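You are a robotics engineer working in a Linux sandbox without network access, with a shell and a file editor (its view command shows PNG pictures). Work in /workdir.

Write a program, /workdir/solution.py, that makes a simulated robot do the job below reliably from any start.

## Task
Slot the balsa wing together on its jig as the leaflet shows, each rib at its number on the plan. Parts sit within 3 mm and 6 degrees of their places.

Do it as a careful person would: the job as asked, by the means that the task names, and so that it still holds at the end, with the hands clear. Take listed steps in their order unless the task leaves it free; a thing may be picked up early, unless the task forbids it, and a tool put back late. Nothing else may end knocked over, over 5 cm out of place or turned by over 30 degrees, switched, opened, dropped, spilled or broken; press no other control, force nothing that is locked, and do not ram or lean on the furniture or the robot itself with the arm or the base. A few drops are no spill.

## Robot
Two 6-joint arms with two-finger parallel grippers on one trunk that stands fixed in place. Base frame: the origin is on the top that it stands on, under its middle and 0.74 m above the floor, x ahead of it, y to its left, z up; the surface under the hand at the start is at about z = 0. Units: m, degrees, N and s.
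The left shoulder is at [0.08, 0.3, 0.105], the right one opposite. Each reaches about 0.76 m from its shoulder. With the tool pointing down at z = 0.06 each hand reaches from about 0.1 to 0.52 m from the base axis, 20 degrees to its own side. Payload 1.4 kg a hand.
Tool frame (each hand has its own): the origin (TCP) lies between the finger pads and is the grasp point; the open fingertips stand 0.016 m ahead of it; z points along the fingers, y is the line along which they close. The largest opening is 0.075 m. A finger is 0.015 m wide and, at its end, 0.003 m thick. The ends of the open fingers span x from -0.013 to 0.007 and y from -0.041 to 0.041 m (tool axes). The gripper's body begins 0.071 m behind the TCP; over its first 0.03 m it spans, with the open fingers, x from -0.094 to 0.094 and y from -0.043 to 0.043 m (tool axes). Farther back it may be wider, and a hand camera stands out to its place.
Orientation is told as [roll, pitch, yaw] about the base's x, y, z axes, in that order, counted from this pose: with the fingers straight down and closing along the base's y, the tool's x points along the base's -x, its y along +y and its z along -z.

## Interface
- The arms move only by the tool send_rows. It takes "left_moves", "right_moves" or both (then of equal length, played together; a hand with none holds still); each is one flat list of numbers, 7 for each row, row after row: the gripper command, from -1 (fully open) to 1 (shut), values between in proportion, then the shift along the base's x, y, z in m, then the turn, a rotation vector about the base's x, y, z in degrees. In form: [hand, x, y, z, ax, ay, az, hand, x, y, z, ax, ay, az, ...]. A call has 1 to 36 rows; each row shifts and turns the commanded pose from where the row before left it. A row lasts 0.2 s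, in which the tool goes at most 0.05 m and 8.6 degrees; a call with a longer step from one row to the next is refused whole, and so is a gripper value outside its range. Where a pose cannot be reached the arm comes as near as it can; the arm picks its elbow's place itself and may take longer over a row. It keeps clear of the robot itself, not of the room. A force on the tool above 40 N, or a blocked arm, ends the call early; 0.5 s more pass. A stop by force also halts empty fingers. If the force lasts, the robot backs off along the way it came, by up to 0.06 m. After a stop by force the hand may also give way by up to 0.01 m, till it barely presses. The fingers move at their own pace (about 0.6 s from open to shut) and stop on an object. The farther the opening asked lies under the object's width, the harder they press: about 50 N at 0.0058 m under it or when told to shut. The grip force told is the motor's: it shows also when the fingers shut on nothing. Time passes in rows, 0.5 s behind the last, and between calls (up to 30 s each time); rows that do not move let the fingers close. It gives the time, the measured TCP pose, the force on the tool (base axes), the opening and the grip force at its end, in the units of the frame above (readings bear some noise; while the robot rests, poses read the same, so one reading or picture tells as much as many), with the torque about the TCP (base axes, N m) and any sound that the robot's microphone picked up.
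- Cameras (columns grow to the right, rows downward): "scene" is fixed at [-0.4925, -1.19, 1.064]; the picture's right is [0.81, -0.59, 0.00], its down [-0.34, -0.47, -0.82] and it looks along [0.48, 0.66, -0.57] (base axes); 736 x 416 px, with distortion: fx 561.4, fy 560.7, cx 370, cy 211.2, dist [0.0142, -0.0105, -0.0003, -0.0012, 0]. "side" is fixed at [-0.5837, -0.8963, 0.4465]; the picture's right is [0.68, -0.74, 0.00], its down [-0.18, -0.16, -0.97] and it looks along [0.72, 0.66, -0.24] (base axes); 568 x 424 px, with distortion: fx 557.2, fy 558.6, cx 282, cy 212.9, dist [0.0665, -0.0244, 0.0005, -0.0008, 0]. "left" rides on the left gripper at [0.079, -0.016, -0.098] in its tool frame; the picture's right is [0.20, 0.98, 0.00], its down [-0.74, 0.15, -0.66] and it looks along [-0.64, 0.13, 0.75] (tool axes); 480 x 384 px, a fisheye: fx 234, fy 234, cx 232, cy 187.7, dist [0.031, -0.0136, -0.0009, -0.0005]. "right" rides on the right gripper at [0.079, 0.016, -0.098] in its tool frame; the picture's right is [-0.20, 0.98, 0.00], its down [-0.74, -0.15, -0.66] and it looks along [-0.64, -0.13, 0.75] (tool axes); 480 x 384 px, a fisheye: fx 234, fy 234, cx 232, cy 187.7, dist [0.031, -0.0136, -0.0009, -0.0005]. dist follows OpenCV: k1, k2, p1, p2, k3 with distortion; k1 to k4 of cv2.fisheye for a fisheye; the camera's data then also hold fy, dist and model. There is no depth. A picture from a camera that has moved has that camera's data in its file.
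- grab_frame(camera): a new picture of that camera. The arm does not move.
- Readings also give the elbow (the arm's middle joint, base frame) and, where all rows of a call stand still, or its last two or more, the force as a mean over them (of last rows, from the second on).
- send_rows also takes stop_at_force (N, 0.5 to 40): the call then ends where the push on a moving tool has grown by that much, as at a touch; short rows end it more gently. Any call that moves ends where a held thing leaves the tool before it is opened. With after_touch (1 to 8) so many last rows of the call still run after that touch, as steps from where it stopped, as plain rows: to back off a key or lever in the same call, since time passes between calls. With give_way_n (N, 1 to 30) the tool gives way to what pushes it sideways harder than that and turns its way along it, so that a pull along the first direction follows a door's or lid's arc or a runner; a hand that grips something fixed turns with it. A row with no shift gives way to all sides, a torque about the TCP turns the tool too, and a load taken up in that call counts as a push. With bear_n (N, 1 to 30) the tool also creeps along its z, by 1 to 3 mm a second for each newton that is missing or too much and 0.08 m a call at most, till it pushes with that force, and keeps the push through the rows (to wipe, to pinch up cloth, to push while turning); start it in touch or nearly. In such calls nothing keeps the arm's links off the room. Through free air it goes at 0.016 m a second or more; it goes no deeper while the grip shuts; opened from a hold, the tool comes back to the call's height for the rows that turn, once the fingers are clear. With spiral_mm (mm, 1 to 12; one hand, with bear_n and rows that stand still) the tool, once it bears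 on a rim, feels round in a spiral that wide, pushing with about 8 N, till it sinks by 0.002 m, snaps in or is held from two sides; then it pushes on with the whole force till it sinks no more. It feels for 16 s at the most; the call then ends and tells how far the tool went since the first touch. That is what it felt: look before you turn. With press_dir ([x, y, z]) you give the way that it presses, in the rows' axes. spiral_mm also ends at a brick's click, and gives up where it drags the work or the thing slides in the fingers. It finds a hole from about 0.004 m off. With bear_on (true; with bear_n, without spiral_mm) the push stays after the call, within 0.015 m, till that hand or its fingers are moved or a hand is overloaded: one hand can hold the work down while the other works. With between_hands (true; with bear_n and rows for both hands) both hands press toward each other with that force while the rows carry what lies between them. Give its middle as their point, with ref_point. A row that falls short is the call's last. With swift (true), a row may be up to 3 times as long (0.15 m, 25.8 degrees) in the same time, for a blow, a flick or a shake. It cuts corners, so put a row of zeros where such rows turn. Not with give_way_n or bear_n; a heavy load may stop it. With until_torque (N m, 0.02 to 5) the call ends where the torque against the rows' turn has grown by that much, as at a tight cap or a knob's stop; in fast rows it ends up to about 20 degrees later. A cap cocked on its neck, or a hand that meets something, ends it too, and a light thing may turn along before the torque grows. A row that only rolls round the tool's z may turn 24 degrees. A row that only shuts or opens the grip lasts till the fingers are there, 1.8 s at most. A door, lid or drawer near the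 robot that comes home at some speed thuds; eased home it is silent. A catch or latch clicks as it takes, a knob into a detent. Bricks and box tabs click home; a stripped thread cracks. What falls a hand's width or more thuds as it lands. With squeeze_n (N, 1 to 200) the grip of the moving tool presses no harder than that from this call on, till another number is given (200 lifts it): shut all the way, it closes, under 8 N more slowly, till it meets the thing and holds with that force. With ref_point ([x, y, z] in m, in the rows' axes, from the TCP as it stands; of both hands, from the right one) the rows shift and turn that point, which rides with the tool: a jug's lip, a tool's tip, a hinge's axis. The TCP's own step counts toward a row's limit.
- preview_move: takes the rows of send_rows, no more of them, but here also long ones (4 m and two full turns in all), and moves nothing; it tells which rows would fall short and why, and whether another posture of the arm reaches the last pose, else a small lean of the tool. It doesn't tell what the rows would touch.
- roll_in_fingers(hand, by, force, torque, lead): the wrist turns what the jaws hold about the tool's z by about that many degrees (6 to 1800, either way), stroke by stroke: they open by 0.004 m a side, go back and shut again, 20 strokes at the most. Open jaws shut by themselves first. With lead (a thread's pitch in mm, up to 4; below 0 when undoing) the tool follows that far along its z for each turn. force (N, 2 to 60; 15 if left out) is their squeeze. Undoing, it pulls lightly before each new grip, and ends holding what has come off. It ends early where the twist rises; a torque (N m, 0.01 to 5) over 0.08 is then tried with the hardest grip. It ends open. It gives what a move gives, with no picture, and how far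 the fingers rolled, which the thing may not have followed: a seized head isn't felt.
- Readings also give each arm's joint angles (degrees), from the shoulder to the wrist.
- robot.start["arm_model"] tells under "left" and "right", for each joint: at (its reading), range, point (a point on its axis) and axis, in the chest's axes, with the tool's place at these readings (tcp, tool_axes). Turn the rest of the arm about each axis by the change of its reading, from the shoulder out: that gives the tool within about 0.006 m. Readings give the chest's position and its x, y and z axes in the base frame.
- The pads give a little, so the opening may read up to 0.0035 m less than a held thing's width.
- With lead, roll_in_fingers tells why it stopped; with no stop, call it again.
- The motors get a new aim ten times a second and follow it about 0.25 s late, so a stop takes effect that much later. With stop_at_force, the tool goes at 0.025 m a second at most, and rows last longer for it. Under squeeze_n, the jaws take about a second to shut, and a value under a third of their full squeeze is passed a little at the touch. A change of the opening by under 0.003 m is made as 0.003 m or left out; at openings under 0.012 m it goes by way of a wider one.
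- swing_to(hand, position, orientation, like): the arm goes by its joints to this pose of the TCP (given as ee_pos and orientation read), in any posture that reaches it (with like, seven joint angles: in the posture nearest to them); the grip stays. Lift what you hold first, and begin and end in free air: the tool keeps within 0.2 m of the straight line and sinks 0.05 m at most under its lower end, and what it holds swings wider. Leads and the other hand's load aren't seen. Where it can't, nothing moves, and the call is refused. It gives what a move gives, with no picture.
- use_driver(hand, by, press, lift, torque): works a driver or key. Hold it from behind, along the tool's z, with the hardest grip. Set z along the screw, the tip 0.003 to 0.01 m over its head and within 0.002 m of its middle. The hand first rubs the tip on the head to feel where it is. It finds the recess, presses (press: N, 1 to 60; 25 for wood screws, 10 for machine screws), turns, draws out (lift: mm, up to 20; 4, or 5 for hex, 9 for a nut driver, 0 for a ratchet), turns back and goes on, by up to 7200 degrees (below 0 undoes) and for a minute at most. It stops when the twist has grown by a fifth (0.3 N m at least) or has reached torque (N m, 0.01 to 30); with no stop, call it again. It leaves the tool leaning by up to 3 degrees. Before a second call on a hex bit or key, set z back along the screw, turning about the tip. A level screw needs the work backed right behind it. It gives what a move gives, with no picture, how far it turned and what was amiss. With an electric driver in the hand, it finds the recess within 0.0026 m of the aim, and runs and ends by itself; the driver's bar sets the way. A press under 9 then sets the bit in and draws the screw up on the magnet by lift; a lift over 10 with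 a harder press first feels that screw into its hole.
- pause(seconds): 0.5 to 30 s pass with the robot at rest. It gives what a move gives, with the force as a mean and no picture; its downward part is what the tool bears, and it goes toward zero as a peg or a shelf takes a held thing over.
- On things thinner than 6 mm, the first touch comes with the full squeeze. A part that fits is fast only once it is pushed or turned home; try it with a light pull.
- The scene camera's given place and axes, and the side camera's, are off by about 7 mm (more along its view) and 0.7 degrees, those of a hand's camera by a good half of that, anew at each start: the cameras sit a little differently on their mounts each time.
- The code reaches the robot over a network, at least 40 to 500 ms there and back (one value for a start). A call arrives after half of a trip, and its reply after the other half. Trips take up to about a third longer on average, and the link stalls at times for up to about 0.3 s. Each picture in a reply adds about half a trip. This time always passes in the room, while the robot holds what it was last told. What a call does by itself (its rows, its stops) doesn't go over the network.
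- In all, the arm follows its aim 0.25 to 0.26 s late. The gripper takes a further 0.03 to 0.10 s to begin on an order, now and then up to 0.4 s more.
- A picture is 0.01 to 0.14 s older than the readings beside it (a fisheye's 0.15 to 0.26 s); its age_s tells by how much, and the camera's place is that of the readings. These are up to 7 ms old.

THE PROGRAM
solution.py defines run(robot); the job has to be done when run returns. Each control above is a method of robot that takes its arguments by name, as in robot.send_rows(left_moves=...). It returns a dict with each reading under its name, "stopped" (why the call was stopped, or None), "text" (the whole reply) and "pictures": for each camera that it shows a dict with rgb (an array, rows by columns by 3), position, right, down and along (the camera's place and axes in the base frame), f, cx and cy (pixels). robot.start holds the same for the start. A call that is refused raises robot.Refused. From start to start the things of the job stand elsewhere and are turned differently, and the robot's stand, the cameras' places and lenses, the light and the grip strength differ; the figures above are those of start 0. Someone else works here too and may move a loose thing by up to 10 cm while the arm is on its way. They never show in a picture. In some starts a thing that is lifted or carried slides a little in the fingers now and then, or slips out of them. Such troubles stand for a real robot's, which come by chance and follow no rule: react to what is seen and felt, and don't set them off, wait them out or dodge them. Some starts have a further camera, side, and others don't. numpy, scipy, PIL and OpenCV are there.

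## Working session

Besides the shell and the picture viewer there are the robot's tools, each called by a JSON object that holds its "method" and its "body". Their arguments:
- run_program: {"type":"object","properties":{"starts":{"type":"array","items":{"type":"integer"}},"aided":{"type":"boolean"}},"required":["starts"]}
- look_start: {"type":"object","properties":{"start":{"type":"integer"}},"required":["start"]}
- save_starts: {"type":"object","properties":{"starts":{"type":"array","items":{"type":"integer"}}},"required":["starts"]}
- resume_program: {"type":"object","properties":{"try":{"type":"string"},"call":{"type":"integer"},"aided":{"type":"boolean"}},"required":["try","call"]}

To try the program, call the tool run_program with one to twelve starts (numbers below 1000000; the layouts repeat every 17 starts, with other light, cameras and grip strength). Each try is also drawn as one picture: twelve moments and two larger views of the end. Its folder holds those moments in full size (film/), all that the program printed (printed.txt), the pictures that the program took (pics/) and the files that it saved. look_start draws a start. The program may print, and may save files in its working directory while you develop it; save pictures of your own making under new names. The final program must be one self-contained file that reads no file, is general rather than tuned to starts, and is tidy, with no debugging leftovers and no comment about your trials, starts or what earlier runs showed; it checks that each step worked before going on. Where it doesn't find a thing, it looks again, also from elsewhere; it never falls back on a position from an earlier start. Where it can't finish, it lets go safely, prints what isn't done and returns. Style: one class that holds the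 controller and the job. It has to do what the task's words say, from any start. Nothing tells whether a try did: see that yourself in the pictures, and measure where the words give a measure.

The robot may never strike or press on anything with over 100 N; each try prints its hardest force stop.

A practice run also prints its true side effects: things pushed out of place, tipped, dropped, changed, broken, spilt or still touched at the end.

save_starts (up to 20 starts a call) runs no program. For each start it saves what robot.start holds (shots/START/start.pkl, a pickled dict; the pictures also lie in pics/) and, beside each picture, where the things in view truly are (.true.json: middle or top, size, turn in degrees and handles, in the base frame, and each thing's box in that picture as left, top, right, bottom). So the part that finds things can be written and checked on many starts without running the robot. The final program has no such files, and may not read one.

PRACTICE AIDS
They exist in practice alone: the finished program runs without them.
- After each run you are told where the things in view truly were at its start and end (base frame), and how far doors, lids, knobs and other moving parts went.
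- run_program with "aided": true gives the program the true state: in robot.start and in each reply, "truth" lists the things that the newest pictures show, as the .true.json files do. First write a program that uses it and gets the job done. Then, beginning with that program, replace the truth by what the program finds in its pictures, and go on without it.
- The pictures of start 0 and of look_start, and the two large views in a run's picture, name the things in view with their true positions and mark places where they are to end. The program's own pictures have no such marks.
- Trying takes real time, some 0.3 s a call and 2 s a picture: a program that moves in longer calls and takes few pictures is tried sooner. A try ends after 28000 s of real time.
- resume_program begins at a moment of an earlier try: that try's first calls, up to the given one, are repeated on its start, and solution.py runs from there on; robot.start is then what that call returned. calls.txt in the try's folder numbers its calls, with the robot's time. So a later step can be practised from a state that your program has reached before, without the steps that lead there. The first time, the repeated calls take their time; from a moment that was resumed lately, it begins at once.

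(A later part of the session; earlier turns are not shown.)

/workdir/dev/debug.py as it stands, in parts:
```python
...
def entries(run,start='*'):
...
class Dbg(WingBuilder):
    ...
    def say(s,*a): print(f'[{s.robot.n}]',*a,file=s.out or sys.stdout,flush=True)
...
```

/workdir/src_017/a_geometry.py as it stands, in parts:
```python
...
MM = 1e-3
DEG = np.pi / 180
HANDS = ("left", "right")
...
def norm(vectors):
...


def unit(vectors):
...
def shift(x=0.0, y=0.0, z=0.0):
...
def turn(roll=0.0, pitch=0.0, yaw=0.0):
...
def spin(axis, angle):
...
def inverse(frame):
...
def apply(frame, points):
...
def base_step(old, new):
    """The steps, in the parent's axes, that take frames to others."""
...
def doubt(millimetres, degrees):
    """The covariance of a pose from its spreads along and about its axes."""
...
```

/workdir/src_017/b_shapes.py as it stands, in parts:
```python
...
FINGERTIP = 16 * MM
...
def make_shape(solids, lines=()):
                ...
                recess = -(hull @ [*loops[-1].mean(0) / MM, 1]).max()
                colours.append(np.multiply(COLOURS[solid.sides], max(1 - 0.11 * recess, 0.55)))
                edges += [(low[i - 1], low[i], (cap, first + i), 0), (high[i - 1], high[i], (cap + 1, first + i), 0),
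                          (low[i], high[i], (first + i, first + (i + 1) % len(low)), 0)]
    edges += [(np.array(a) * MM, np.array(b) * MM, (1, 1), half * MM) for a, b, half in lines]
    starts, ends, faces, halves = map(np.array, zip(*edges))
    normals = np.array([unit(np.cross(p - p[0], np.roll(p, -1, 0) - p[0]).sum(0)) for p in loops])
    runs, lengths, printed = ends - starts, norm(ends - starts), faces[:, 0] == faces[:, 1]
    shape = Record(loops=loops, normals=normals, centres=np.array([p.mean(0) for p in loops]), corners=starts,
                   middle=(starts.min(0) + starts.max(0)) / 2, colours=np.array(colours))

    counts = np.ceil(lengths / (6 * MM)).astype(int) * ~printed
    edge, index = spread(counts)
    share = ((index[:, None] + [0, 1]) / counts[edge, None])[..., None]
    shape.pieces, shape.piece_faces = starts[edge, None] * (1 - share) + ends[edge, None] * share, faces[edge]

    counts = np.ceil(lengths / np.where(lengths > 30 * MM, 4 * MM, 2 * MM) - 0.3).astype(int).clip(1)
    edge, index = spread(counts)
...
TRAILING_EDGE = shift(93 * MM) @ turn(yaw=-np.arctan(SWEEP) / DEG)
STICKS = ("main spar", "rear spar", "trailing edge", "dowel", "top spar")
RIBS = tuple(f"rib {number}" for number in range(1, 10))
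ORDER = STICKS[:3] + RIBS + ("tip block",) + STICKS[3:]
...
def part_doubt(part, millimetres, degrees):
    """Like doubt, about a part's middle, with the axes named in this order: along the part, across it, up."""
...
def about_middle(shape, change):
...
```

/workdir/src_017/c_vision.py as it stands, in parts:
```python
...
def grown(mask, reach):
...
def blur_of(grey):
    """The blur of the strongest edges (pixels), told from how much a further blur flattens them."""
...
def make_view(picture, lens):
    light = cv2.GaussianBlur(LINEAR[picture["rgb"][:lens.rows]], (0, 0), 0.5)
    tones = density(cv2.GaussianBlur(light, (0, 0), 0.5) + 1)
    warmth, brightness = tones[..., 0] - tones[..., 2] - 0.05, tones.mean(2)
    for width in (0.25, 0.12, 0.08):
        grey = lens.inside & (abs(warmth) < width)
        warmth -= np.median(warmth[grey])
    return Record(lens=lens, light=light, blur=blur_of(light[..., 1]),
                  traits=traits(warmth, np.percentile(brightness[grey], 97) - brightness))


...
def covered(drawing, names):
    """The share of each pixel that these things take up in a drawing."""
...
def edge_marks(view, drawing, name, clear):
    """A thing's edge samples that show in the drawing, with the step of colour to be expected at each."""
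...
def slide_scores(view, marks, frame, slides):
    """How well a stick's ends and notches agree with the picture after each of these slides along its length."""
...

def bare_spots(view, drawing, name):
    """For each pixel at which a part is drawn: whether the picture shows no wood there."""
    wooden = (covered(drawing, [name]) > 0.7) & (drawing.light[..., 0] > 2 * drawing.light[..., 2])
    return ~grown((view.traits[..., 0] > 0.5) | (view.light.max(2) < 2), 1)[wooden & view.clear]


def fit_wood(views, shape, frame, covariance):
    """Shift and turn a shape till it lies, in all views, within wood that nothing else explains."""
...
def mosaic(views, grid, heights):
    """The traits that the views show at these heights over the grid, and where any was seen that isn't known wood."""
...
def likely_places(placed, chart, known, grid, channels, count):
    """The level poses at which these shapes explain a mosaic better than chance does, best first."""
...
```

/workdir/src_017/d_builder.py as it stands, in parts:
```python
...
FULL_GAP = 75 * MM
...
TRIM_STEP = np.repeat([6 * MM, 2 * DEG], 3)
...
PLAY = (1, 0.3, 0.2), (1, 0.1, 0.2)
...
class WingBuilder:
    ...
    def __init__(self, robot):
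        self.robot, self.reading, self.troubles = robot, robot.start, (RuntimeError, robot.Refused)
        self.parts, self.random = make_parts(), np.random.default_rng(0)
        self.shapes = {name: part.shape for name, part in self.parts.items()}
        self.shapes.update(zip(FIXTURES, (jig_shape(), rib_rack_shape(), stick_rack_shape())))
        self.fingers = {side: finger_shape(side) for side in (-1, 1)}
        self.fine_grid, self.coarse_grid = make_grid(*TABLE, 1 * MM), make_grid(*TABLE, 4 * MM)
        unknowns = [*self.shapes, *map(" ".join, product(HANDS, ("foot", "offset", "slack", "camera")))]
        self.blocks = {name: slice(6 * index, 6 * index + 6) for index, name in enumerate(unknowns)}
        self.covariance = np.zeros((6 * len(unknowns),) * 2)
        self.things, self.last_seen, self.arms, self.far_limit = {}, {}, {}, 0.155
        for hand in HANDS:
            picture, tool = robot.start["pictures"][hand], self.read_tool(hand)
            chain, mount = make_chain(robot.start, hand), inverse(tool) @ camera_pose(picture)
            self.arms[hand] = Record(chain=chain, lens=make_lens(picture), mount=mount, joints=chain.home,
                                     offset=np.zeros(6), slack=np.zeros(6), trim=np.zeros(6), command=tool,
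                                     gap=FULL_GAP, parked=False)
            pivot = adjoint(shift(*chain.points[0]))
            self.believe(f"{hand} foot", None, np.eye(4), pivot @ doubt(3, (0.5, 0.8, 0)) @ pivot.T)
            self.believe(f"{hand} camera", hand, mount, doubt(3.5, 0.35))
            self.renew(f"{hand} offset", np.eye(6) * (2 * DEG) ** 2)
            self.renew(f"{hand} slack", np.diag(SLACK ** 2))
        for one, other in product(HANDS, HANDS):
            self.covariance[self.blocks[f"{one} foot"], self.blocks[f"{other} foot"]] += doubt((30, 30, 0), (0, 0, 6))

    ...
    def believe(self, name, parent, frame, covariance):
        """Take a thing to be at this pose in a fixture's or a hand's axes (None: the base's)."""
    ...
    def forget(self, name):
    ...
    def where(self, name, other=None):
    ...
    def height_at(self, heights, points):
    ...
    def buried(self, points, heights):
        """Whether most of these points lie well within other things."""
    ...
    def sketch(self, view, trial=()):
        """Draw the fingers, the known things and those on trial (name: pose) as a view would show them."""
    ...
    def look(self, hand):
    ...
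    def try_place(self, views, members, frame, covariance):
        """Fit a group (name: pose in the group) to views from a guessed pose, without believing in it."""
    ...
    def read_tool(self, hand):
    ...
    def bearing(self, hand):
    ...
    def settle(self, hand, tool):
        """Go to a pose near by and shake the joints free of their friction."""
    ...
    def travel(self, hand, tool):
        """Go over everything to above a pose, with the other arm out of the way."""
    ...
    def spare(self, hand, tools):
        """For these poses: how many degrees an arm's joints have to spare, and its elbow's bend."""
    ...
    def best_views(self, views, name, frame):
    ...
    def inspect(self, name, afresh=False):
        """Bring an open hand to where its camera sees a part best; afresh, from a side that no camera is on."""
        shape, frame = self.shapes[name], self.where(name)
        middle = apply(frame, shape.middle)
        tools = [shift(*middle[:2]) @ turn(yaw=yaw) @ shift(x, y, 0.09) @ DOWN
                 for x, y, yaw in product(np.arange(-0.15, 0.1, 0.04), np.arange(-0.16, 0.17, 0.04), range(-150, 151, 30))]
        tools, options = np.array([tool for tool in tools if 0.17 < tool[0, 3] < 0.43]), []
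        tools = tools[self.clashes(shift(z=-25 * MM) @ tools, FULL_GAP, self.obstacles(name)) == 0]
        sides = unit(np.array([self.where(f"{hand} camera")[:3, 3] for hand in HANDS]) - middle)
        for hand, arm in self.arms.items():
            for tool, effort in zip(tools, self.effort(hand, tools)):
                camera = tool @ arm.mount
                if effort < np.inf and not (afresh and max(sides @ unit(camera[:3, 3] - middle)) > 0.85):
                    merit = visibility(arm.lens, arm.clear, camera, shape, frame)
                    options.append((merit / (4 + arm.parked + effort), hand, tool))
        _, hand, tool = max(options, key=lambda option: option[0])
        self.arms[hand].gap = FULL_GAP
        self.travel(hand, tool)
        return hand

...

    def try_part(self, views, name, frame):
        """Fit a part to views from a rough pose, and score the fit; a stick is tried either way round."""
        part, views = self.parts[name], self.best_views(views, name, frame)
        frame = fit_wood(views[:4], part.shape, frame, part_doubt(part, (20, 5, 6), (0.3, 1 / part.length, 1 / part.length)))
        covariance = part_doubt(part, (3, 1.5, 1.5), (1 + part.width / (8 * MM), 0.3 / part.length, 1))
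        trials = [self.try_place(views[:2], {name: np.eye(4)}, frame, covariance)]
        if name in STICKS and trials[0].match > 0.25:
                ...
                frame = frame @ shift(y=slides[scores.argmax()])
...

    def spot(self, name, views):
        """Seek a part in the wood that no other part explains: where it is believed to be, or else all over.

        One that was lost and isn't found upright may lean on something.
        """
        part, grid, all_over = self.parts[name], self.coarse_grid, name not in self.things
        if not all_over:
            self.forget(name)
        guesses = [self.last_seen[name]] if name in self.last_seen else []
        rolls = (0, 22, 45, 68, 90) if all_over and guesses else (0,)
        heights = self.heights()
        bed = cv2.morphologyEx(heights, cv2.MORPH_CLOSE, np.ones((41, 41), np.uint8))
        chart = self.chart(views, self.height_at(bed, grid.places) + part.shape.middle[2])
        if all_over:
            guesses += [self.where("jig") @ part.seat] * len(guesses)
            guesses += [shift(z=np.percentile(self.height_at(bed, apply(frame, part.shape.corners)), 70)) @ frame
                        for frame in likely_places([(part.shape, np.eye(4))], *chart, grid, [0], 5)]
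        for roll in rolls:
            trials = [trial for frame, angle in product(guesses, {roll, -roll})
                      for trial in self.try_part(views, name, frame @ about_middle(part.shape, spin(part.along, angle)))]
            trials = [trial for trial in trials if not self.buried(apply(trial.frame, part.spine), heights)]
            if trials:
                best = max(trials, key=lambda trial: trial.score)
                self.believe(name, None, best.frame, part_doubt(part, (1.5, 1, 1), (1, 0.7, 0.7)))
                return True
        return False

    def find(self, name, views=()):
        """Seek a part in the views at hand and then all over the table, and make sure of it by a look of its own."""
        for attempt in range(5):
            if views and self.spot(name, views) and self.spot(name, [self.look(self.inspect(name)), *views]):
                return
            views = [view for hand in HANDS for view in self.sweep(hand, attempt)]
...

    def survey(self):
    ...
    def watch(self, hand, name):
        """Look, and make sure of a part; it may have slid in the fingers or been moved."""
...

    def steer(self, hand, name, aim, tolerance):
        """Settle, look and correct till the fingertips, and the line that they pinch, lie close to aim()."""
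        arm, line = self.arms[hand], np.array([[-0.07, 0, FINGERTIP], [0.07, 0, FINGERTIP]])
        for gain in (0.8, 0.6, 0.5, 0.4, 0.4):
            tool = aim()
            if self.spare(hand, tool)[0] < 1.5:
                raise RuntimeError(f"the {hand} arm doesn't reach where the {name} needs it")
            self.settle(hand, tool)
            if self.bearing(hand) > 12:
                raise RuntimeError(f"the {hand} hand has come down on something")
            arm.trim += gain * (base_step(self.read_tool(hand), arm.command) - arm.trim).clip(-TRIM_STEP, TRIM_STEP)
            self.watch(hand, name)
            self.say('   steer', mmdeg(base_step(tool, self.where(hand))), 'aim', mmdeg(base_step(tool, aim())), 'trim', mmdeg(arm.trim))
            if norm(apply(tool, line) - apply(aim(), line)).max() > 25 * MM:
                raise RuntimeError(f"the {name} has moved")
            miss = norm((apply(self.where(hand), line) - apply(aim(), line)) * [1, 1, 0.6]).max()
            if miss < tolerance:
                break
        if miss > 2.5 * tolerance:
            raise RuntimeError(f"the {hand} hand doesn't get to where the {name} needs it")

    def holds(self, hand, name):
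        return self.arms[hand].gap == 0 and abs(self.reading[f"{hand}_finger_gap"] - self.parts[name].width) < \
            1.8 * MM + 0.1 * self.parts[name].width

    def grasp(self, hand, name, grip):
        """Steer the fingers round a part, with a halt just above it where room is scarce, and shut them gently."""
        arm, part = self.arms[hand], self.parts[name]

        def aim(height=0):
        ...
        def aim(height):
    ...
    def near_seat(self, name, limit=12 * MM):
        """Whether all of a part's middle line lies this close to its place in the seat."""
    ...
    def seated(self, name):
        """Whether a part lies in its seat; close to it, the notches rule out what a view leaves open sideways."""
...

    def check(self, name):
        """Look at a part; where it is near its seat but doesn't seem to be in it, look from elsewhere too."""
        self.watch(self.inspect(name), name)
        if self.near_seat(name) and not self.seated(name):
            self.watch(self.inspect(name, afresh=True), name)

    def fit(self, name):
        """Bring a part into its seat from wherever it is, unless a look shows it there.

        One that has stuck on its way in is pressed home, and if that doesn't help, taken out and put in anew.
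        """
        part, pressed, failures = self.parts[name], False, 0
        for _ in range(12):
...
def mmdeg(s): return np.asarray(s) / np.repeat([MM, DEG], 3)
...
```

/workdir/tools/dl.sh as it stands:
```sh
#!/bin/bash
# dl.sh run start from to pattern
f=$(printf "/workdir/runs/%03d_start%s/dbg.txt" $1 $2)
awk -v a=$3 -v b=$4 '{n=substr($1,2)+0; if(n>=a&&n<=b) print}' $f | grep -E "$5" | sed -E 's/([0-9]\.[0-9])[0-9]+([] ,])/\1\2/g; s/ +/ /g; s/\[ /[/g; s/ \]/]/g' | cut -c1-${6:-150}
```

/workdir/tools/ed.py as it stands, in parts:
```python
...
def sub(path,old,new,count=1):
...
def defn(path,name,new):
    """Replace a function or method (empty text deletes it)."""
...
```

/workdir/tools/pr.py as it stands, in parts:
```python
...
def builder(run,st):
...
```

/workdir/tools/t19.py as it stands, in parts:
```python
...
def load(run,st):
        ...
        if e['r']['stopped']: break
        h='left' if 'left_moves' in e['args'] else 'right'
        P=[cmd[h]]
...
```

```bash
cd /workdir && n=$(grep -m1 "plan tip" runs/018_start118/dbg.txt | sed 's/^\[\([0-9]*\).*/\1/'); tools/dl.sh 18 118 $n $((n+140)) "plan|TROUBLE|gap" 120; cat > /tmp/a.py <<E
import sys; sys.path[:0]=['/workdir/dev','/workdir/tools']
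from debug import *
for run,st,a,b in ((18,'118',$n,$n+38),):
    for e in entries(run,st):
        if e['kind'] in('send_rows',) and a<=e['n']<=b:
            r=e['r']; g=e['args'].get('right_moves',[None])[0]
            print(e['n'],len(e['args'].get('right_moves',[]))//7,None if g is None else round((1-g)/2*75,1),r.get('right_ee_pos'),r['right_orientation'],r['right_contact_force'])
E
python /tmp/a.py; tools/dl.sh 18 118 $n $((n+38)) "steer|state tip" 150
```

```text
[592] plan tip block right grip 12 fetch [0 3] 3.8 direct 36.1 (array([287.9, -183.2, 13.2]), -56)
[604] TROUBLE the right hand has come down on something
[608] plan tip block right grip 12 fetch [0 3] 4.5 direct 38.2 (array([287.9, -183.2, 13.2]), -55)
[623] TROUBLE the right hand has come down on something
[627] plan tip block right grip 12 fetch [0 3] 4.1 direct 38.0 (array([287.9, -183.2, 13.2]), -55)
[642] TROUBLE the right hand has come down on something
[646] plan tip block right grip 12 fetch [0 3] 4.1 direct 40.1 (array([287.9, -183.1, 13.2]), -55)
[658] TROUBLE the right hand has come down on something
[662] plan tip block right grip 12 fetch [0 3] 5.2 direct 37.9 (array([287.9, -183.1, 13.2]), -55)
[674] TROUBLE the right hand has come down on something
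[678] plan tip block right grip 12 fetch [0 0] 7.4 direct 38.3 (array([287.9, -183.1, 13.2]), -55)
[687] TROUBLE the right hand has come down on something
[691] plan tip block right grip 11 fetch [0 3] 6.8 direct 31.9 (array([314.4, -223.7, 13.2]), 125)
[700] TROUBLE the right hand has come down on something
[704] plan tip block right grip 10 fetch [-9 3] 7.4 direct 36.9 (array([314.4, -223.7, 13.2]), 125)
[716] gap 30.8
593 14 45.0 [0.4277, -0.065, 0.0691] [2.9, -10.2, 87.1] [-5.4, -2.8, -1.4]
594 1 45.0 [0.4277, -0.065, 0.0691] [2.9, -10.2, 87.1] [-3.6, -2.4, -1.1]
595 12 45.0 [0.4262, -0.0655, 0.0688] [3.4, -10.1, 86.8] [2.0, 1.2, 1.1]
597 5 45.0 [0.4234, -0.0672, 0.0278] [3.9, -9.8, 86.7] [0.3, 0.1, 3.0]
598 12 45.0 [0.4233, -0.0672, 0.0276] [3.5, -9.9, 86.3] [-4.4, -1.8, 3.2]
600 1 45.0 [0.4235, -0.0674, 0.0273] [3.6, -9.8, 86.3] [-0.9, -1.5, 8.3]
601 12 45.0 [0.4238, -0.0676, 0.0269] [3.6, -9.8, 86.1] [-5.3, -2.9, 6.4]
603 1 45.0 [0.424, -0.068, 0.0268] [3.7, -9.8, 86.0] [0.1, 1.0, 10.4]
604 12 45.0 [0.4233, -0.0671, 0.0266] [3.8, -9.9, 86.1] [0.9, 1.3, 12.8]
605 3 45.0 [0.4233, -0.0671, 0.0266] [3.8, -9.9, 86.1] [1.4, 1.4, 13.1]
606 7 45.0 [0.4287, -0.0644, 0.0632] [3.0, -10.6, 86.4] [-3.6, -1.7, -1.8]
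607 3 45.0 [0.4069, -0.0608, 0.0773] [3.0, -10.7, 87.2] [3.6, 3.3, 0.9]
608 12 45.0 [0.4065, -0.0606, 0.0792] [2.5, -10.9, 86.9] [-1.0, -0.2, -1.0]
609 4 45.0 [0.4278, -0.0656, 0.0691] [2.4, -10.8, 86.0] [-5.2, -3.0, -1.1]
610 1 45.0 [0.428, -0.0656, 0.0691] [2.4, -10.8, 86.0] [-4.5, -3.2, -1.4]
611 12 45.0 [0.4273, -0.0664, 0.0677] [3.1, -10.3, 86.3] [1.6, 0.4, 1.0]
613 4 45.0 [0.4244, -0.0671, 0.0292] [3.5, -10.0, 86.3] [-0.8, -0.7, 1.0]
614 12 45.0 [0.4257, -0.066, 0.0279] [2.8, -10.0, 86.5] [-5.2, -3.3, 1.3]
616 1 45.0 [0.4259, -0.0667, 0.0274] [3.0, -9.9, 86.3] [-4.2, -3.0, 5.7]
617 12 45.0 [0.4256, -0.0661, 0.0274] [3.3, -9.7, 86.4] [-4.7, -3.5, 6.5]
619 1 45.0 [0.4252, -0.0659, 0.0273] [3.2, -9.8, 86.5] [3.9, 1.1, 12.6]
620 12 45.0 [0.4255, -0.0665, 0.0273] [2.9, -10.0, 86.4] [1.0, 1.5, 11.8]
622 1 45.0 [0.4256, -0.067, 0.0268] [2.9, -10.0, 86.3] [2.5, 1.1, 15.6]
623 12 45.0 [0.4253, -0.0664, 0.0266] [3.3, -10.0, 86.5] [-0.1, -1.2, 14.2]
624 3 45.0 [0.4253, -0.0664, 0.0266] [3.3, -10.0, 86.5] [-0.5, -0.2, 14.1]
625 7 45.0 [0.4285, -0.065, 0.0595] [3.1, -10.2, 86.5] [1.3, 0.6, -1.8]
626 3 45.0 [0.4075, -0.0607, 0.0762] [2.7, -10.6, 87.5] [4.0, 2.7, 1.1]
627 12 45.0 [0.4043, -0.0619, 0.0773] [3.1, -10.4, 86.7] [0.1, 0.2, 0.5]
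628 4 45.0 [0.4282, -0.0659, 0.0693] [2.7, -10.6, 86.4] [-5.1, -3.0, -2.0]
629 1 45.0 [0.4282, -0.066, 0.0693] [2.7, -10.5, 86.4] [-5.3, -2.5, -0.8]
630 12 45.0 [0.4258, -0.0671, 0.0672] [3.4, -9.9, 86.4] [3.6, 2.0, 1.2]
[592] state tip block [158.1 55.6 -12.0 0.2 -0.3 -90.6] 214.6 186.0 truth (array([132.7, 32.1 , -12.]), 179.0, 0, [0.0, 0.0])
[596] steer [-0.2 -0.2 0.1 -0.0 0.2 0.1] aim [0.1 -0.4 -0. 0.0 -0.2 -0.1] trim [1.2 0.9 -0.4 0.0 0.0 0.1]
[599] steer [-2.6 -2.3 2.9 -0.2 0.4 -0.2] aim [0.2 -0.3 0.0 0.0 0.0 -0.1] trim [3.4 2.3 -2.6 0.2 -0.3 0.3]
[602] steer [-2.8 -2.0 2.8 -0.3 0.4 -0.2] aim [-0.0 -0.1 0.1 0. -0.0 -0.0] trim [4.9 3.6 -4.0 0.4 -0.6 0.4]
[608] state tip block [158.6 54.6 -11.8 0.4 -0.4 -90.9] 214.7 157.2 truth (array([132.7, 32.1 , -12.]), 179.0, 0, [0.0, 0.0])
[612] steer [-0.2 0.7 -1.8 0.0 0.1 0.0] aim [-0.5 1.0 0.0 -0.1 -0.0 0.2] trim [-0.4 -0.1 -0.0 -0.1 0.0 0.0]
[615] steer [-0.1 -1.7 3.4 -0.0 -0.2 -0.2] aim [0.4 -0.7 0.0 0.1 0.0 -0.1] trim [0.3 0.1 -1.9 -0.1 0.1 0.0]
[618] steer [-0.3 -1.0 3.1 -0.3 0.1 -0.2] aim [0.1 -0.1 0.1 -0.0 -0.0 -0.0] trim [0.7 0.7 -3.6 0.1 -0.0 0.1]
[621] steer [-0.6 -0.9 3.2 -0.0 -0.2 -0.2] aim [-0.0 -0.0 0.0 0.0 0.0 -0.0] trim [1.0 1.3 -5.1 0.1 0.0 0.2]
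[627] state tip block [158.5 54.7 -11.9 0.3 -0.4 -90.9] 214.7 156.5 truth (array([132.7, 32.1 , -12.]), 179.0, 0, [0.0, 0.0])
```

```bash
cd /workdir && cat > /tmp/a.py <<'E'
import sys,re; sys.path[:0]=['/workdir/dev','/workdir/tools']
from debug import *
F=[]
for d in sorted(glob.glob('/workdir/runs/01[568]_*')):
    run,st=int(d.split('/')[-1][:3]),d.split('start')[1]
    C={e['n']:e for e in entries(run,st) if e['kind']=='send_rows'}; p=''
    for l in open(d+'/dbg.txt'):
        if ' plan ' in l: p=' '.join(l.split()[2:4])
        if ' steer ' in l:
            n=int(l[1:l.index(']')]); e=C[n-1]; h='left' if 'left_moves' in e['args'] else 'right'; f=e['r'][h+'_contact_force'][2]; F.append(f)
            if f>4.2 and st!='118': print(run,st,n,p,f,re.sub(' +',' ',l[l.index('steer'):l.index('aim')]))
print(len(F),np.percentile(F,[0,1,10,50,90,99,100]))
E
python /tmp/a.py | tail -40
```

```text
15 19 476 rib 7 5.3 steer [-2.68 -1. 1.71 0.42 1.03 -0.28] 
15 23 57 main spar 7.3 steer [-2.37 -1.08 3.94 -0.13 0.41 0.11] 
15 23 70 main spar 7.9 steer [-1.37 -1.6 3.77 -0.3 0.25 0.08] 
15 23 73 main spar 10.2 steer [-1.34 -1.78 3.62 -0.07 0.16 0.09] 
15 23 89 main spar 7.4 steer [-2.15 -1.06 3.62 -0.11 0.31 0.14] 
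1713 [-2.7  -2.1  -1.4  -0.3   0.8   3.09 11.8 ]
```

```bash
cd /workdir && cat > /tmp/e.py <<'E'
import sys; sys.path.insert(0,'/workdir/tools')
from ed import *
sub(C,'''    return Record(lens=lens, light=light, blur=blur_of(light[..., 1]),
                  traits=traits(warmth, np.percentile(brightness[grey], 97) - brightness))''',
'''    kinds, redness = traits(warmth, np.percentile(brightness[grey], 97) - brightness), tones[..., 0] - tones[..., 1]
    red, warm = (cv2.GaussianBlur(tone * kinds[..., 0], (0, 0), 3) for tone in (redness - np.median(redness[grey]), warmth))
    return Record(lens=lens, light=light, blur=blur_of(light[..., 1]), traits=kinds, hue=red / warm.clip(1e-6))


def other_wood(view, shape):
    """Where a view shows wood of another hue than a shape's."""
    return (view.traits[..., 0] > 0.5) & (abs(view.hue - shape.hue) > 0.15)''')
sub(B,'''    shape = Record(loops=loops, normals=normals, centres=np.array([p.mean(0) for p in loops]), corners=starts,
                   middle=(starts.min(0) + starts.max(0)) / 2, colours=np.array(colours))''',
'''    red, green, blue = np.log(colours[0])
    shape = Record(loops=loops, normals=normals, centres=np.array([p.mean(0) for p in loops]), corners=starts,
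                   middle=(starts.min(0) + starts.max(0)) / 2, colours=np.array(colours),
                   hue=(red - green) / max(red - blue, 0.1))''')
defn(C,'bare_spots','''
def bare_spots(view, drawing, name):
    """For each pixel at which a part is drawn: whether the picture shows no wood there, or mostly the wrong wood."""
    drawn = (covered(drawing, [name]) > 0.7) & (drawing.light[..., 0] > 2 * drawing.light[..., 2]) & view.clear
    wrong = other_wood(view, drawing.placed[name][0])[drawn].sum() > 0.6 * drawn.sum()
    return ~grown((view.traits[..., 0] > 0.5) | (view.light.max(2) < 2), 1)[drawn] | wrong
''')
defn(D,'chart','''
    def chart(self, views, heights, part=None):
        """A top view without the wood that known parts explain or that can't be this part's."""
        known = [name for name in ORDER if name in self.things]
        for view in views:
            explained = covered(self.sketch(view), known) > 0
            view.explained = grown(explained | other_wood(view, part.shape) if part else explained, 2)
        return mosaic(views, self.coarse_grid, heights + np.zeros(self.coarse_grid.places.shape[:2]))
''')
sub(D,"self.height_at(bed, grid.places) + part.shape.middle[2])","self.height_at(bed, grid.places) + part.shape.middle[2], part)")
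defn(D,'try_part','''
    def try_part(self, views, name, frame, rough=True):
        """Fit a part to views from a guessed pose, and score the fit; a stick is tried either way round."""
        part, views = self.parts[name], self.best_views(views, name, frame)
        if rough:
            covariance = part_doubt(part, (20, 5, 6), (0.3, 1 / part.length, 1 / part.length))
            frame = fit_wood(views[:4], part.shape, frame, covariance)
        covariance = part_doubt(part, (3, 1.5, 1.5), (1 + part.width / (8 * MM), 0.3 / part.length, 1))
        trials = [self.try_place(views[:2], {name: np.eye(4)}, frame, covariance)]
        if name in STICKS and trials[0].match > 0.25:
            first, slides = trials.pop().frame, np.arange(-48, 49) * MM
            for frame in (first, first @ about_middle(part.shape, turn(yaw=180))):
                scores = sum(slide_scores(view, edge_marks(view, self.sketch(view, {name: frame}), name, view.clear),
                                          inverse(view.camera) @ frame, slides) for view in views[:2])
                self.say('   cand slide', slides[scores.argmax()] / MM, scores.max().round(1), np.median(scores).round(1))
                frame = frame @ shift(y=slides[scores.argmax()])
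                trials.append(self.try_place(views[:2], {name: np.eye(4)}, frame, doubt(1.5, 0.7)))
        for trial in trials:
            bare = np.concatenate([[1]] + [fit.bare for fit in trial.fits])
            trial.score = trial.size * (trial.match - 0.25) - bare.sum() / 5
            trial.good = trial.match > 0.33 and trial.size > 30 and bare.mean() * part.length < 16 * MM
            self.say('   cand', name, round(trial.score, 1), (trial.frame[:3, 3] * 1e3).round(), round(np.arctan2(trial.frame[1, 0], trial.frame[0, 0]) / DEG), round(trial.match, 2), round(trial.size), bare.sum(), len(bare))
        return [trial for trial in trials if trial.good]
''')
defn(D,'spot','''
    def spot(self, name, views):
        """Seek a part in the wood that no other part explains: where it is believed to be, or else all over.

        One that was lost and isn't found upright may lean on something.
        """
        part, grid, all_over = self.parts[name], self.coarse_grid, name not in self.things
        if not all_over:
            self.forget(name)
        likely = [self.last_seen[name]] + [self.where("jig") @ part.seat] * all_over if name in self.last_seen else []
        heights, guesses = self.heights(), list(likely)
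        bed = cv2.morphologyEx(heights, cv2.MORPH_CLOSE, np.ones((41, 41), np.uint8))
        chart = self.chart(views, self.height_at(bed, grid.places) + part.shape.middle[2], part)
        if all_over:
            guesses += [shift(z=np.percentile(self.height_at(bed, apply(frame, part.shape.corners)), 70)) @ frame
                        for frame in likely_places([(part.shape, np.eye(4))], *chart, grid, [0], 5)]
        trials = [trial for frame in likely for trial in self.try_part(views, name, frame, rough=False)]
        for roll in (0, 22, 45, 68, 90) if all_over and likely else (0,):
            trials += [trial for frame, angle in product(guesses, {roll, -roll})
                       for trial in self.try_part(views, name, frame @ about_middle(part.shape, spin(part.along, angle)))]
            trials = [trial for trial in trials if not self.buried(apply(trial.frame, part.spine), heights)]
            if trials:
                best = max(trials, key=lambda trial: trial.score)
                self.believe(name, None, best.frame, part_doubt(part, (1.5, 1, 1), (1, 0.7, 0.7)))
                return True
        return False
''')
sub(D,'''            if views and self.spot(name, views) and self.spot(name, [self.look(self.inspect(name)), *views]):
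                return''','''            if views and self.spot(name, views):
                if self.spot(name, [self.look(self.inspect(name, afresh=attempt > 1)), *views]):
                    return''')
sub(D,'afresh, from a side that no camera is on."""','afresh, from another side than last time."""')
sub(D,'''        sides = unit(np.array([self.where(f"{hand} camera")[:3, 3] for hand in HANDS]) - middle)
''','')
sub(D,'max(sides @ unit(camera[:3, 3] - middle)) > 0.85','self.side @ unit(camera[:3, 3] - middle) > 0.85')
sub(D,'''        self.arms[hand].gap = FULL_GAP
        self.travel(hand, tool)
        return hand''','''        self.arms[hand].gap, self.side = FULL_GAP, unit((tool @ self.arms[hand].mount)[:3, 3] - middle)
        self.travel(hand, tool)
        return hand''')
sub(D,'self.things, self.last_seen, self.arms, self.far_limit = {}, {}, {}, 0.155','self.things, self.last_seen, self.arms, self.far_limit, self.side = {}, {}, {}, 0.155, np.zeros(3)')
defn(D,'check','''
    def check(self, name):
        """Look at a part; where it is near its seat but doesn't seem to be in it, look from elsewhere too.

        A notched stick that isn't in may be the wrong way round, so its pose is then found anew.
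        """
        views = [self.watch(self.inspect(name), name)]
        if self.near_seat(name) and not self.seated(name):
            views.append(self.watch(self.inspect(name, afresh=True), name))
            if name in ORDER[:3] and not self.seated(name):
                self.find(name, views)
''')
defn(D,'steer','''
    def steer(self, hand, name, aim, tolerance):
        """Settle, look and correct till the fingertips, and the line that they pinch, lie close to aim().

        Where they touch down a little early, they stay that much higher.
        """
        arm, line, rise = self.arms[hand], np.array([[-0.07, 0, FINGERTIP], [0.07, 0, FINGERTIP]]), np.eye(4)
        for gain in (0.8, 0.6, 0.5, 0.4, 0.4):
            tool = rise @ aim()
            if self.spare(hand, tool)[0] < 1.5:
                raise RuntimeError(f"the {hand} arm doesn't reach where the {name} needs it")
            self.settle(hand, tool)
            if self.bearing(hand) > 4.5:
                rise = shift(z=base_step(aim(), self.where(hand))[2] + 0.5 * MM)
            else:
                arm.trim += gain * (base_step(self.read_tool(hand), arm.command) - arm.trim).clip(-TRIM_STEP, TRIM_STEP)
            if rise[2, 3] > 5 * MM:
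                raise RuntimeError(f"the {hand} hand has come down on something")
            self.watch(hand, name)
            self.say('   steer', mmdeg(base_step(tool, self.where(hand))), 'aim', mmdeg(base_step(tool, aim())), 'trim', mmdeg(arm.trim), self.bearing(hand))
            if norm(apply(tool, line) - apply(aim(), line)).max() > 25 * MM:
                raise RuntimeError(f"the {name} has moved")
            miss = norm((apply(self.where(hand), line) - apply(rise @ aim(), line)) * [1, 1, 0.6]).max()
            if miss < tolerance:
                break
        if miss > 2.5 * tolerance:
            raise RuntimeError(f"the {hand} hand doesn't get to where the {name} needs it")
''')
E
python /tmp/e.py && ./mk && cat > /tmp/a.py <<'E'
import sys; sys.path[:0]=['/workdir/tools']
from pr import *
for st in (112,107):
    b,R=builder(17,st); b.out=io.StringIO(); t=time.time()
    b.survey(); print(st,R.n,round(time.time()-t))
    print(*[l[:90] for l in b.out.getvalue().splitlines() if 'cand' in l][-8:],sep='\n')
    for n in ('main spar','rear spar','tip block'): print(n,round(np.degrees(np.arctan2(*b.where(n)[1::-1,0]))-90),apply(b.where(n,'jig'),b.shapes[n].middle)*1e3+[271,-10.5,0])
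for n in ORDER[:4]: b.believe(n,'jig',b.parts[n].seat,part_doubt(b.parts[n],*PLAY))
b.forget('rib 1'); R.n=388; b.out=io.StringIO(); b.find('rib 1'); print(R.n,b.seated('rib 1'));print(*[l[:90] for l in b.out.getvalue().splitlines() if 'look' not in l][-14:],sep='\n')
E
python /tmp/a.py
```

```text
112 87 49
[87]    cand slide 0.0 70.2 -5.9
[87]    cand slide -7.0 50.4 -4.3
[87]    cand main spar 277.0 [287. -38.  12.] 13 0.76 539 1 5957
[87]    cand main spar 239.6 [287. -38.  12.] -167 0.72 540 61 5984
[87]    cand slide -19.0 18.7 2.2
[87]    cand slide 12.0 14.1 2.3
[87]    cand main spar 74.9 [290. -40.   5.] 12 0.49 331 25 3585
[87]    cand main spar 79.3 [289. -39.   6.] -168 0.49 351 19 3910
main spar -77 [286.66 -32.33  18.99]
rear spar 1 [381.15 253.4   17.66]
tip block -88 [ 598.01 -299.74    7.84]
107 92 64
[92]    cand slide 0.0 34.6 1.3
[92]    cand slide -7.0 29.5 0.5
[92]    cand main spar 99.7 [207.  78.  11.] 57 0.7 221 1 2688
[92]    cand main spar 88.3 [207.  78.  11.] -124 0.67 213 1 2583
[92]    cand slide 0.0 34.9 1.4
[92]    cand slide -7.0 29.2 0.4
[92]    cand main spar 100.6 [207.  78.  11.] 57 0.7 222 1 2685
[92]    cand main spar 88.2 [207.  78.  11.] -124 0.66 213 1 2584
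main spar -33 [200.59  87.1   17.87]
rear spar 2 [382.61 238.38  17.41]
tip block -16 [ 456.94 -144.65    8.04]
407 True
[405]    cand rib 1 49.2 [278. 139.  12.] 1 0.47 222 1 2335
[405]    cand rib 1 49.2 [278. 139.  12.] 1 0.47 222 1 2335
[405]    cand rib 1 14.6 [298. 140.  10.] 1 0.35 153 4 1840
[405]    cand rib 1 14.6 [298. 140.  10.] 1 0.35 153 4 1840
[405]    cand rib 1 15.0 [298. 140.  10.] 1 0.35 154 3 1843
[405]    cand rib 1 -20.1 [345. 142.  10.] -177 0.24 194 90 2137
[405]    cand rib 1 11.9 [297. 140.  12.] 1 0.33 143 1 1574
[405]    cand rib 1 -36.4 [334. 140.  11.] -178 0.24 202 169 2148
[405]    cand rib 1 -14.5 [589. -92.  14.] 42 0.06 38 36 468
[407]    cand rib 1 18.1 [278. 139.  12.] 0 0.34 205 1 3247
[407]    cand rib 1 -6.0 [302. 140.  11.] 1 0.22 156 6 2365
[407] state rib 1 [ 0.04 -0.21 -0.19 -0.48 -0.95 -0.78] 2.3 1.6 truth None
```

```bash
cd /workdir && cat > tools/sw.py <<'E'
# lists the sweeps of a self-contained run: picture numbers
import sys,glob,os,json,numpy as np
for a in sys.argv[1:]:
    run,st=a.split(':'); F=sorted((f for f in glob.glob(f'/workdir/runs/{int(run):03d}_start{st}/pics/*.json') if '/000_' not in f),key=lambda f:int(os.path.basename(f).split('_')[0]))
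    N=[os.path.basename(f)[:-5] for f in F]; P=np.array([json.load(open(f))['position'] for f in F])
    print(a,[(N[i-2],N[i-1],N[i],N[i+4],N[i+8]) for i in range(16,len(N)-8) if all('left' in n for n in N[i:i+4]) and all('right' in n for n in N[i+4:i+8]) and np.abs(P[i:i+4]-P[4:8]).max()<.02])
E
python tools/sw.py 17:105 17:103 17:118
cat > tools/pm.py <<'E'
# montage of raw pictures by file number: run:start:number
import sys,glob,cv2,numpy as np
I=[]
for a in sys.argv[1:]:
    run,st,n=a.split(':'); f=glob.glob(f'/workdir/runs/{int(run):03d}_start{st}/pics/{int(n):03d}_*.png')[0]
    im=np.ascontiguousarray(cv2.imread(f)[:264][::-1,::-1]); cv2.putText(im,a,(3,14),0,.5,(0,255,255),1); I.append(im)
I+=[I[0]*0]*(-len(I)%4); cv2.imwrite('/workdir/v/m.png',np.vstack([np.hstack(I[i:i+4]) for i in range(0,len(I),4)]))
E
```

```text
17:105 [('059_left', '062_left', '064_left', '075_right', '086_right'), ('095_left', '102_left', '116_left', '127_right', '137_right')]
17:103 [('056_left', '059_left', '062_left', '073_right', '084_right'), ('656_right', '666_right', '673_left', '683_right', '691_right'), ('724_right', '727_right', '736_left', '745_right', '754_right')]
17:118 [('644_right', '654_right', '661_left', '671_right', '679_right')]
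```

```bash
cd /workdir && ls runs/017_start103/pics/*.png | sed 's/.*\///; s/_.*//' | awk '$1>640' | tr '\n' ' '; python tools/pm.py 17:105:95 17:105:102 17:105:116 17:105:127 17:103:656 17:103:666 17:103:683 17:103:724 17:103:727 17:103:745 17:118:644 17:118:654
```

```text
645 656 666 673 675 677 680 683 685 687 689 691 693 695 699 702 705 708 711 718 720 724 727 736 738 740 742 745 748 750 752 754 756 758 762 765 785 790 793 799 802 817 829 840 854 858 861 867 870 886 888 891 893 895 897 899 901 903 905 907 909 911 913 
```

View /workdir/v/m.png

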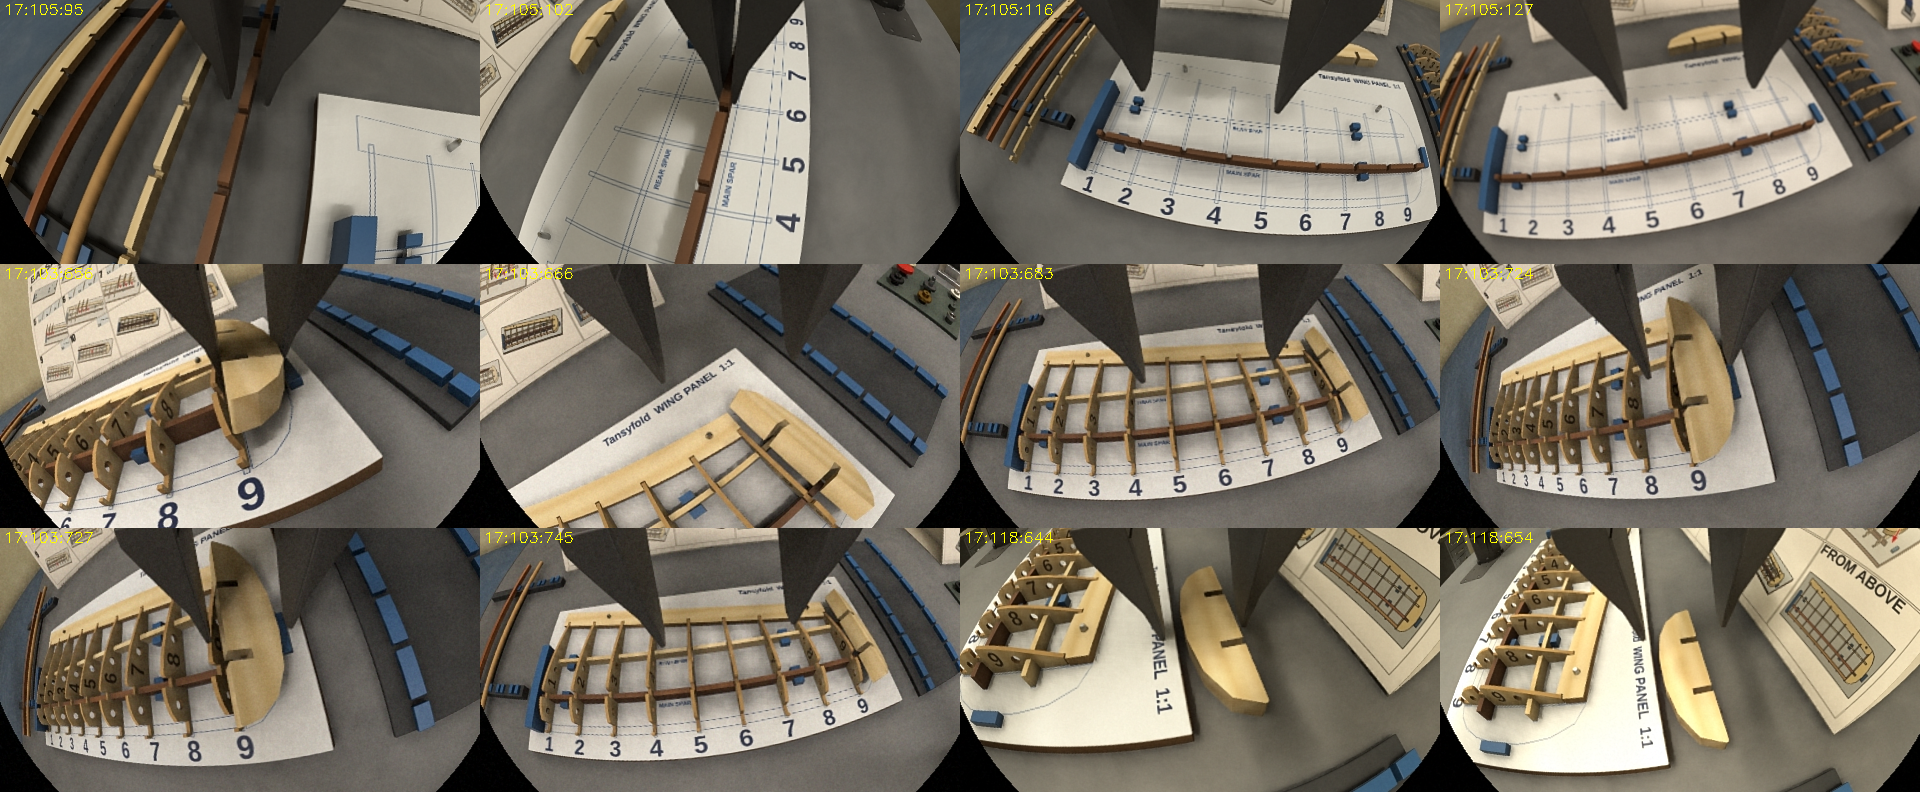

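```bash
cd /workdir && cat tools/tb.py; python tools/tb.py tip 16 18 | cut -c1-260
```

```text
import sys,re,glob
pat=sys.argv[1]
for run in sys.argv[2:]:
  for d in sorted(glob.glob(f'/workdir/runs/{int(run):03d}_start*')):
    on=False; out=[]
    try: L=open(d+'/dbg.txt').read().splitlines()
    except Exception: continue
    for l in L:
        if '] plan' in l:
            on=pat in l and l.rstrip().endswith('None')
            if on: out.append('|'+re.search(r'(left|right) grip (\d+)',l).expand(r'\1\2').replace('right','R').replace('left','L'))
        if not on: continue
        m=re.search(r'down (\S+) \[(.*?)\] lean \[(.*?)\] (W?) (\S+)',l)
        if m:
            s=[float(x) for x in m[2].split()]
            if s[2]<11: out.append(f"{m[4]}{s[2]:.1f}({s[0]:+.1f},{s[1]:+.1f}){float(m[5]):.0f}")
        if 'lowered' in l: out.append('/')
    if out: print(d[14:],' '.join(out)[:420])
016_start35 |R2 8.4(-1.1,-0.6)1 4.9(-0.1,-0.6)0 1.9(-0.1,-0.1)3 1.5(-0.4,+0.5)11 0.6(-0.7,+0.3)16 / 1.8(-0.2,+0.4)7
016_start36 |R3 6.8(-0.9,-0.5)0 3.0(-1.2,+0.5)-0 1.0(-1.0,+0.9)5 0.8(-0.9,+0.5)10 / 1.2(+0.1,+0.2)3
016_start40 |R4 10.5(-0.7,-1.1)-0 6.3(+0.4,-0.6)1 4.5(-0.4,+0.2)3 2.9(-1.0,+1.0)3 1.1(-1.2,+0.2)4 0.7(-2.0,+0.8)9 / 1.4(-1.1,+0.1)3
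016_start41 |R4 8.6(+0.1,-0.7)-1 5.3(-0.7,-1.2)2 2.5(-0.9,-0.1)-0 0.2(-0.6,+0.5)1 -0.3(-0.8,+0.5)7 / 0.2(+0.1,+0.6)-0
016_start42 |R2 8.9(-0.9,-0.6)-0 6.3(+0.3,-0.5)-1 4.1(-0.0,-0.1)4 3.7(-0.0,-0.5)15 2.8(-0.4,-0.3)21 W3.9(+1.0,-0.1)11 4.1(+0.6,+0.3)9 3.8(+0.4,+0.3)17 / 8.3(+1.2,-0.3)0 8.0(+1.3,-1.0)2 7.5(+1.4,-2.1)1 7.0(+0.6,-0.2)6 5.6(+1.3,-0.6)7 5.4(+1.4,-0.4)8 5.0(+2.1,-0
016_start43 |R2 9.2(-0.1,-1.1)-0 5.8(-0.7,+0.0)0 3.7(-0.2,-0.8)4 2.7(-0.5,-0.5)12 1.9(-1.1,-0.3)19 W2.8(+0.0,+0.6)12 2.7(-0.2,+0.4)14 2.3(-0.3,+0.3)18 / 3.3(+0.1,+0.5)6
016_start44 |R2 10.8(+0.2,-1.1)-0 8.4(-0.1,-0.3)0 5.7(+0.2,-0.3)-1 3.5(+0.4,-0.6)1 0.6(+0.0,-0.0)2 -0.1(+0.4,+0.2)6 -0.5(+0.2,+0.7)8 / 0.2(+0.6,+0.4)0
016_start45 |R5 10.0(+0.1,-0.8)-0 7.4(-0.1,-0.8)-1 4.7(+0.2,-0.2)-1 1.4(-0.5,-0.5)0 0.9(-0.5,+0.2)8 / 1.3(-0.4,-0.4)1
016_start46 |R3 10.1(-1.3,-1.7)0 5.4(-0.4,+0.1)1 1.0(-0.4,+1.2)-1 -0.1(+0.3,+0.2)10 / 0.3(-0.1,+1.0)4
016_start47 |R6 9.7(-0.0,-1.0)1 7.5(+0.2,-0.1)-0 5.6(-0.8,+0.4)3 4.8(-1.4,-0.5)2 3.5(-0.0,-0.5)-1 2.4(-0.3,-0.6)1 1.6(-0.2,-0.6)0 1.6(-0.6,-0.2)0 1.5(-0.4,+0.2)4 W2.0(-0.5,+0.2)0 1.9(-0.3,+0.0)2 1.6(-0.7,+0.2)5 / 2.6(-0.1,-0.3)-0
016_start67 |R3 10.9(-0.5,-2.3)-1 7.5(-2.1,-1.6)4 6.2(-1.2,-0.9)10 4.2(-1.0,-0.2)8 W2.1(+1.4,+0.3)1 1.5(+0.3,+1.3)6 1.0(-0.2,+1.1)15 / 1.8(+0.3,+1.5)2
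018_start103 |R2 7.9(-1.1,-0.5)3 5.5(+0.2,-0.6)1 5.0(-0.1,-1.0)11 4.3(-0.9,+0.3)19 W4.8(+0.2,+0.6)10 4.8(+0.1,+0.3)10 4.0(-0.1,+0.3)17 / 10.1(+1.9,-0.9)-0 7.9(-1.8,-1.4)0 7.4(-0.9,-0.4)-1 7.8(+0.2,-0.5)0 7.0(+0.1,+0.1)7 5.9(+1.5,+0.2)10 W5.6(+0.4,-0.3)0 5.1(+0
018_start105 |R3 10.5(+0.3,-0.4)-0 8.0(-1.0,-1.0)3 6.4(-0.2,+0.1)3 3.9(-0.1,+0.9)-1 1.5(+0.1,+0.4)2 0.2(-0.4,+0.1)7 / 0.4(-0.2,-0.1)4
018_start112 |R2 8.5(-0.7,-0.4)0 5.6(+0.6,-0.9)-1 2.8(-0.1,-0.1)3 2.2(-0.9,-0.1)15 2.0(-0.5,+0.1)17 W2.6(-0.0,+0.7)10 2.2(-0.0,+0.5)14 1.2(-0.2,+0.6)17 / 2.5(+0.5,+0.5)8
018_start118 |R4 9.4(+0.3,-1.1)-0 7.3(-0.6,-0.8)3 5.4(+0.1,+0.1)0 2.0(+1.1,+0.7)1 0.5(-0.1,-0.0)3 -0.7(-0.6,+0.9)4 -0.9(-0.2,+0.5)5 / -0.4(+0.1,+0.6)0
```

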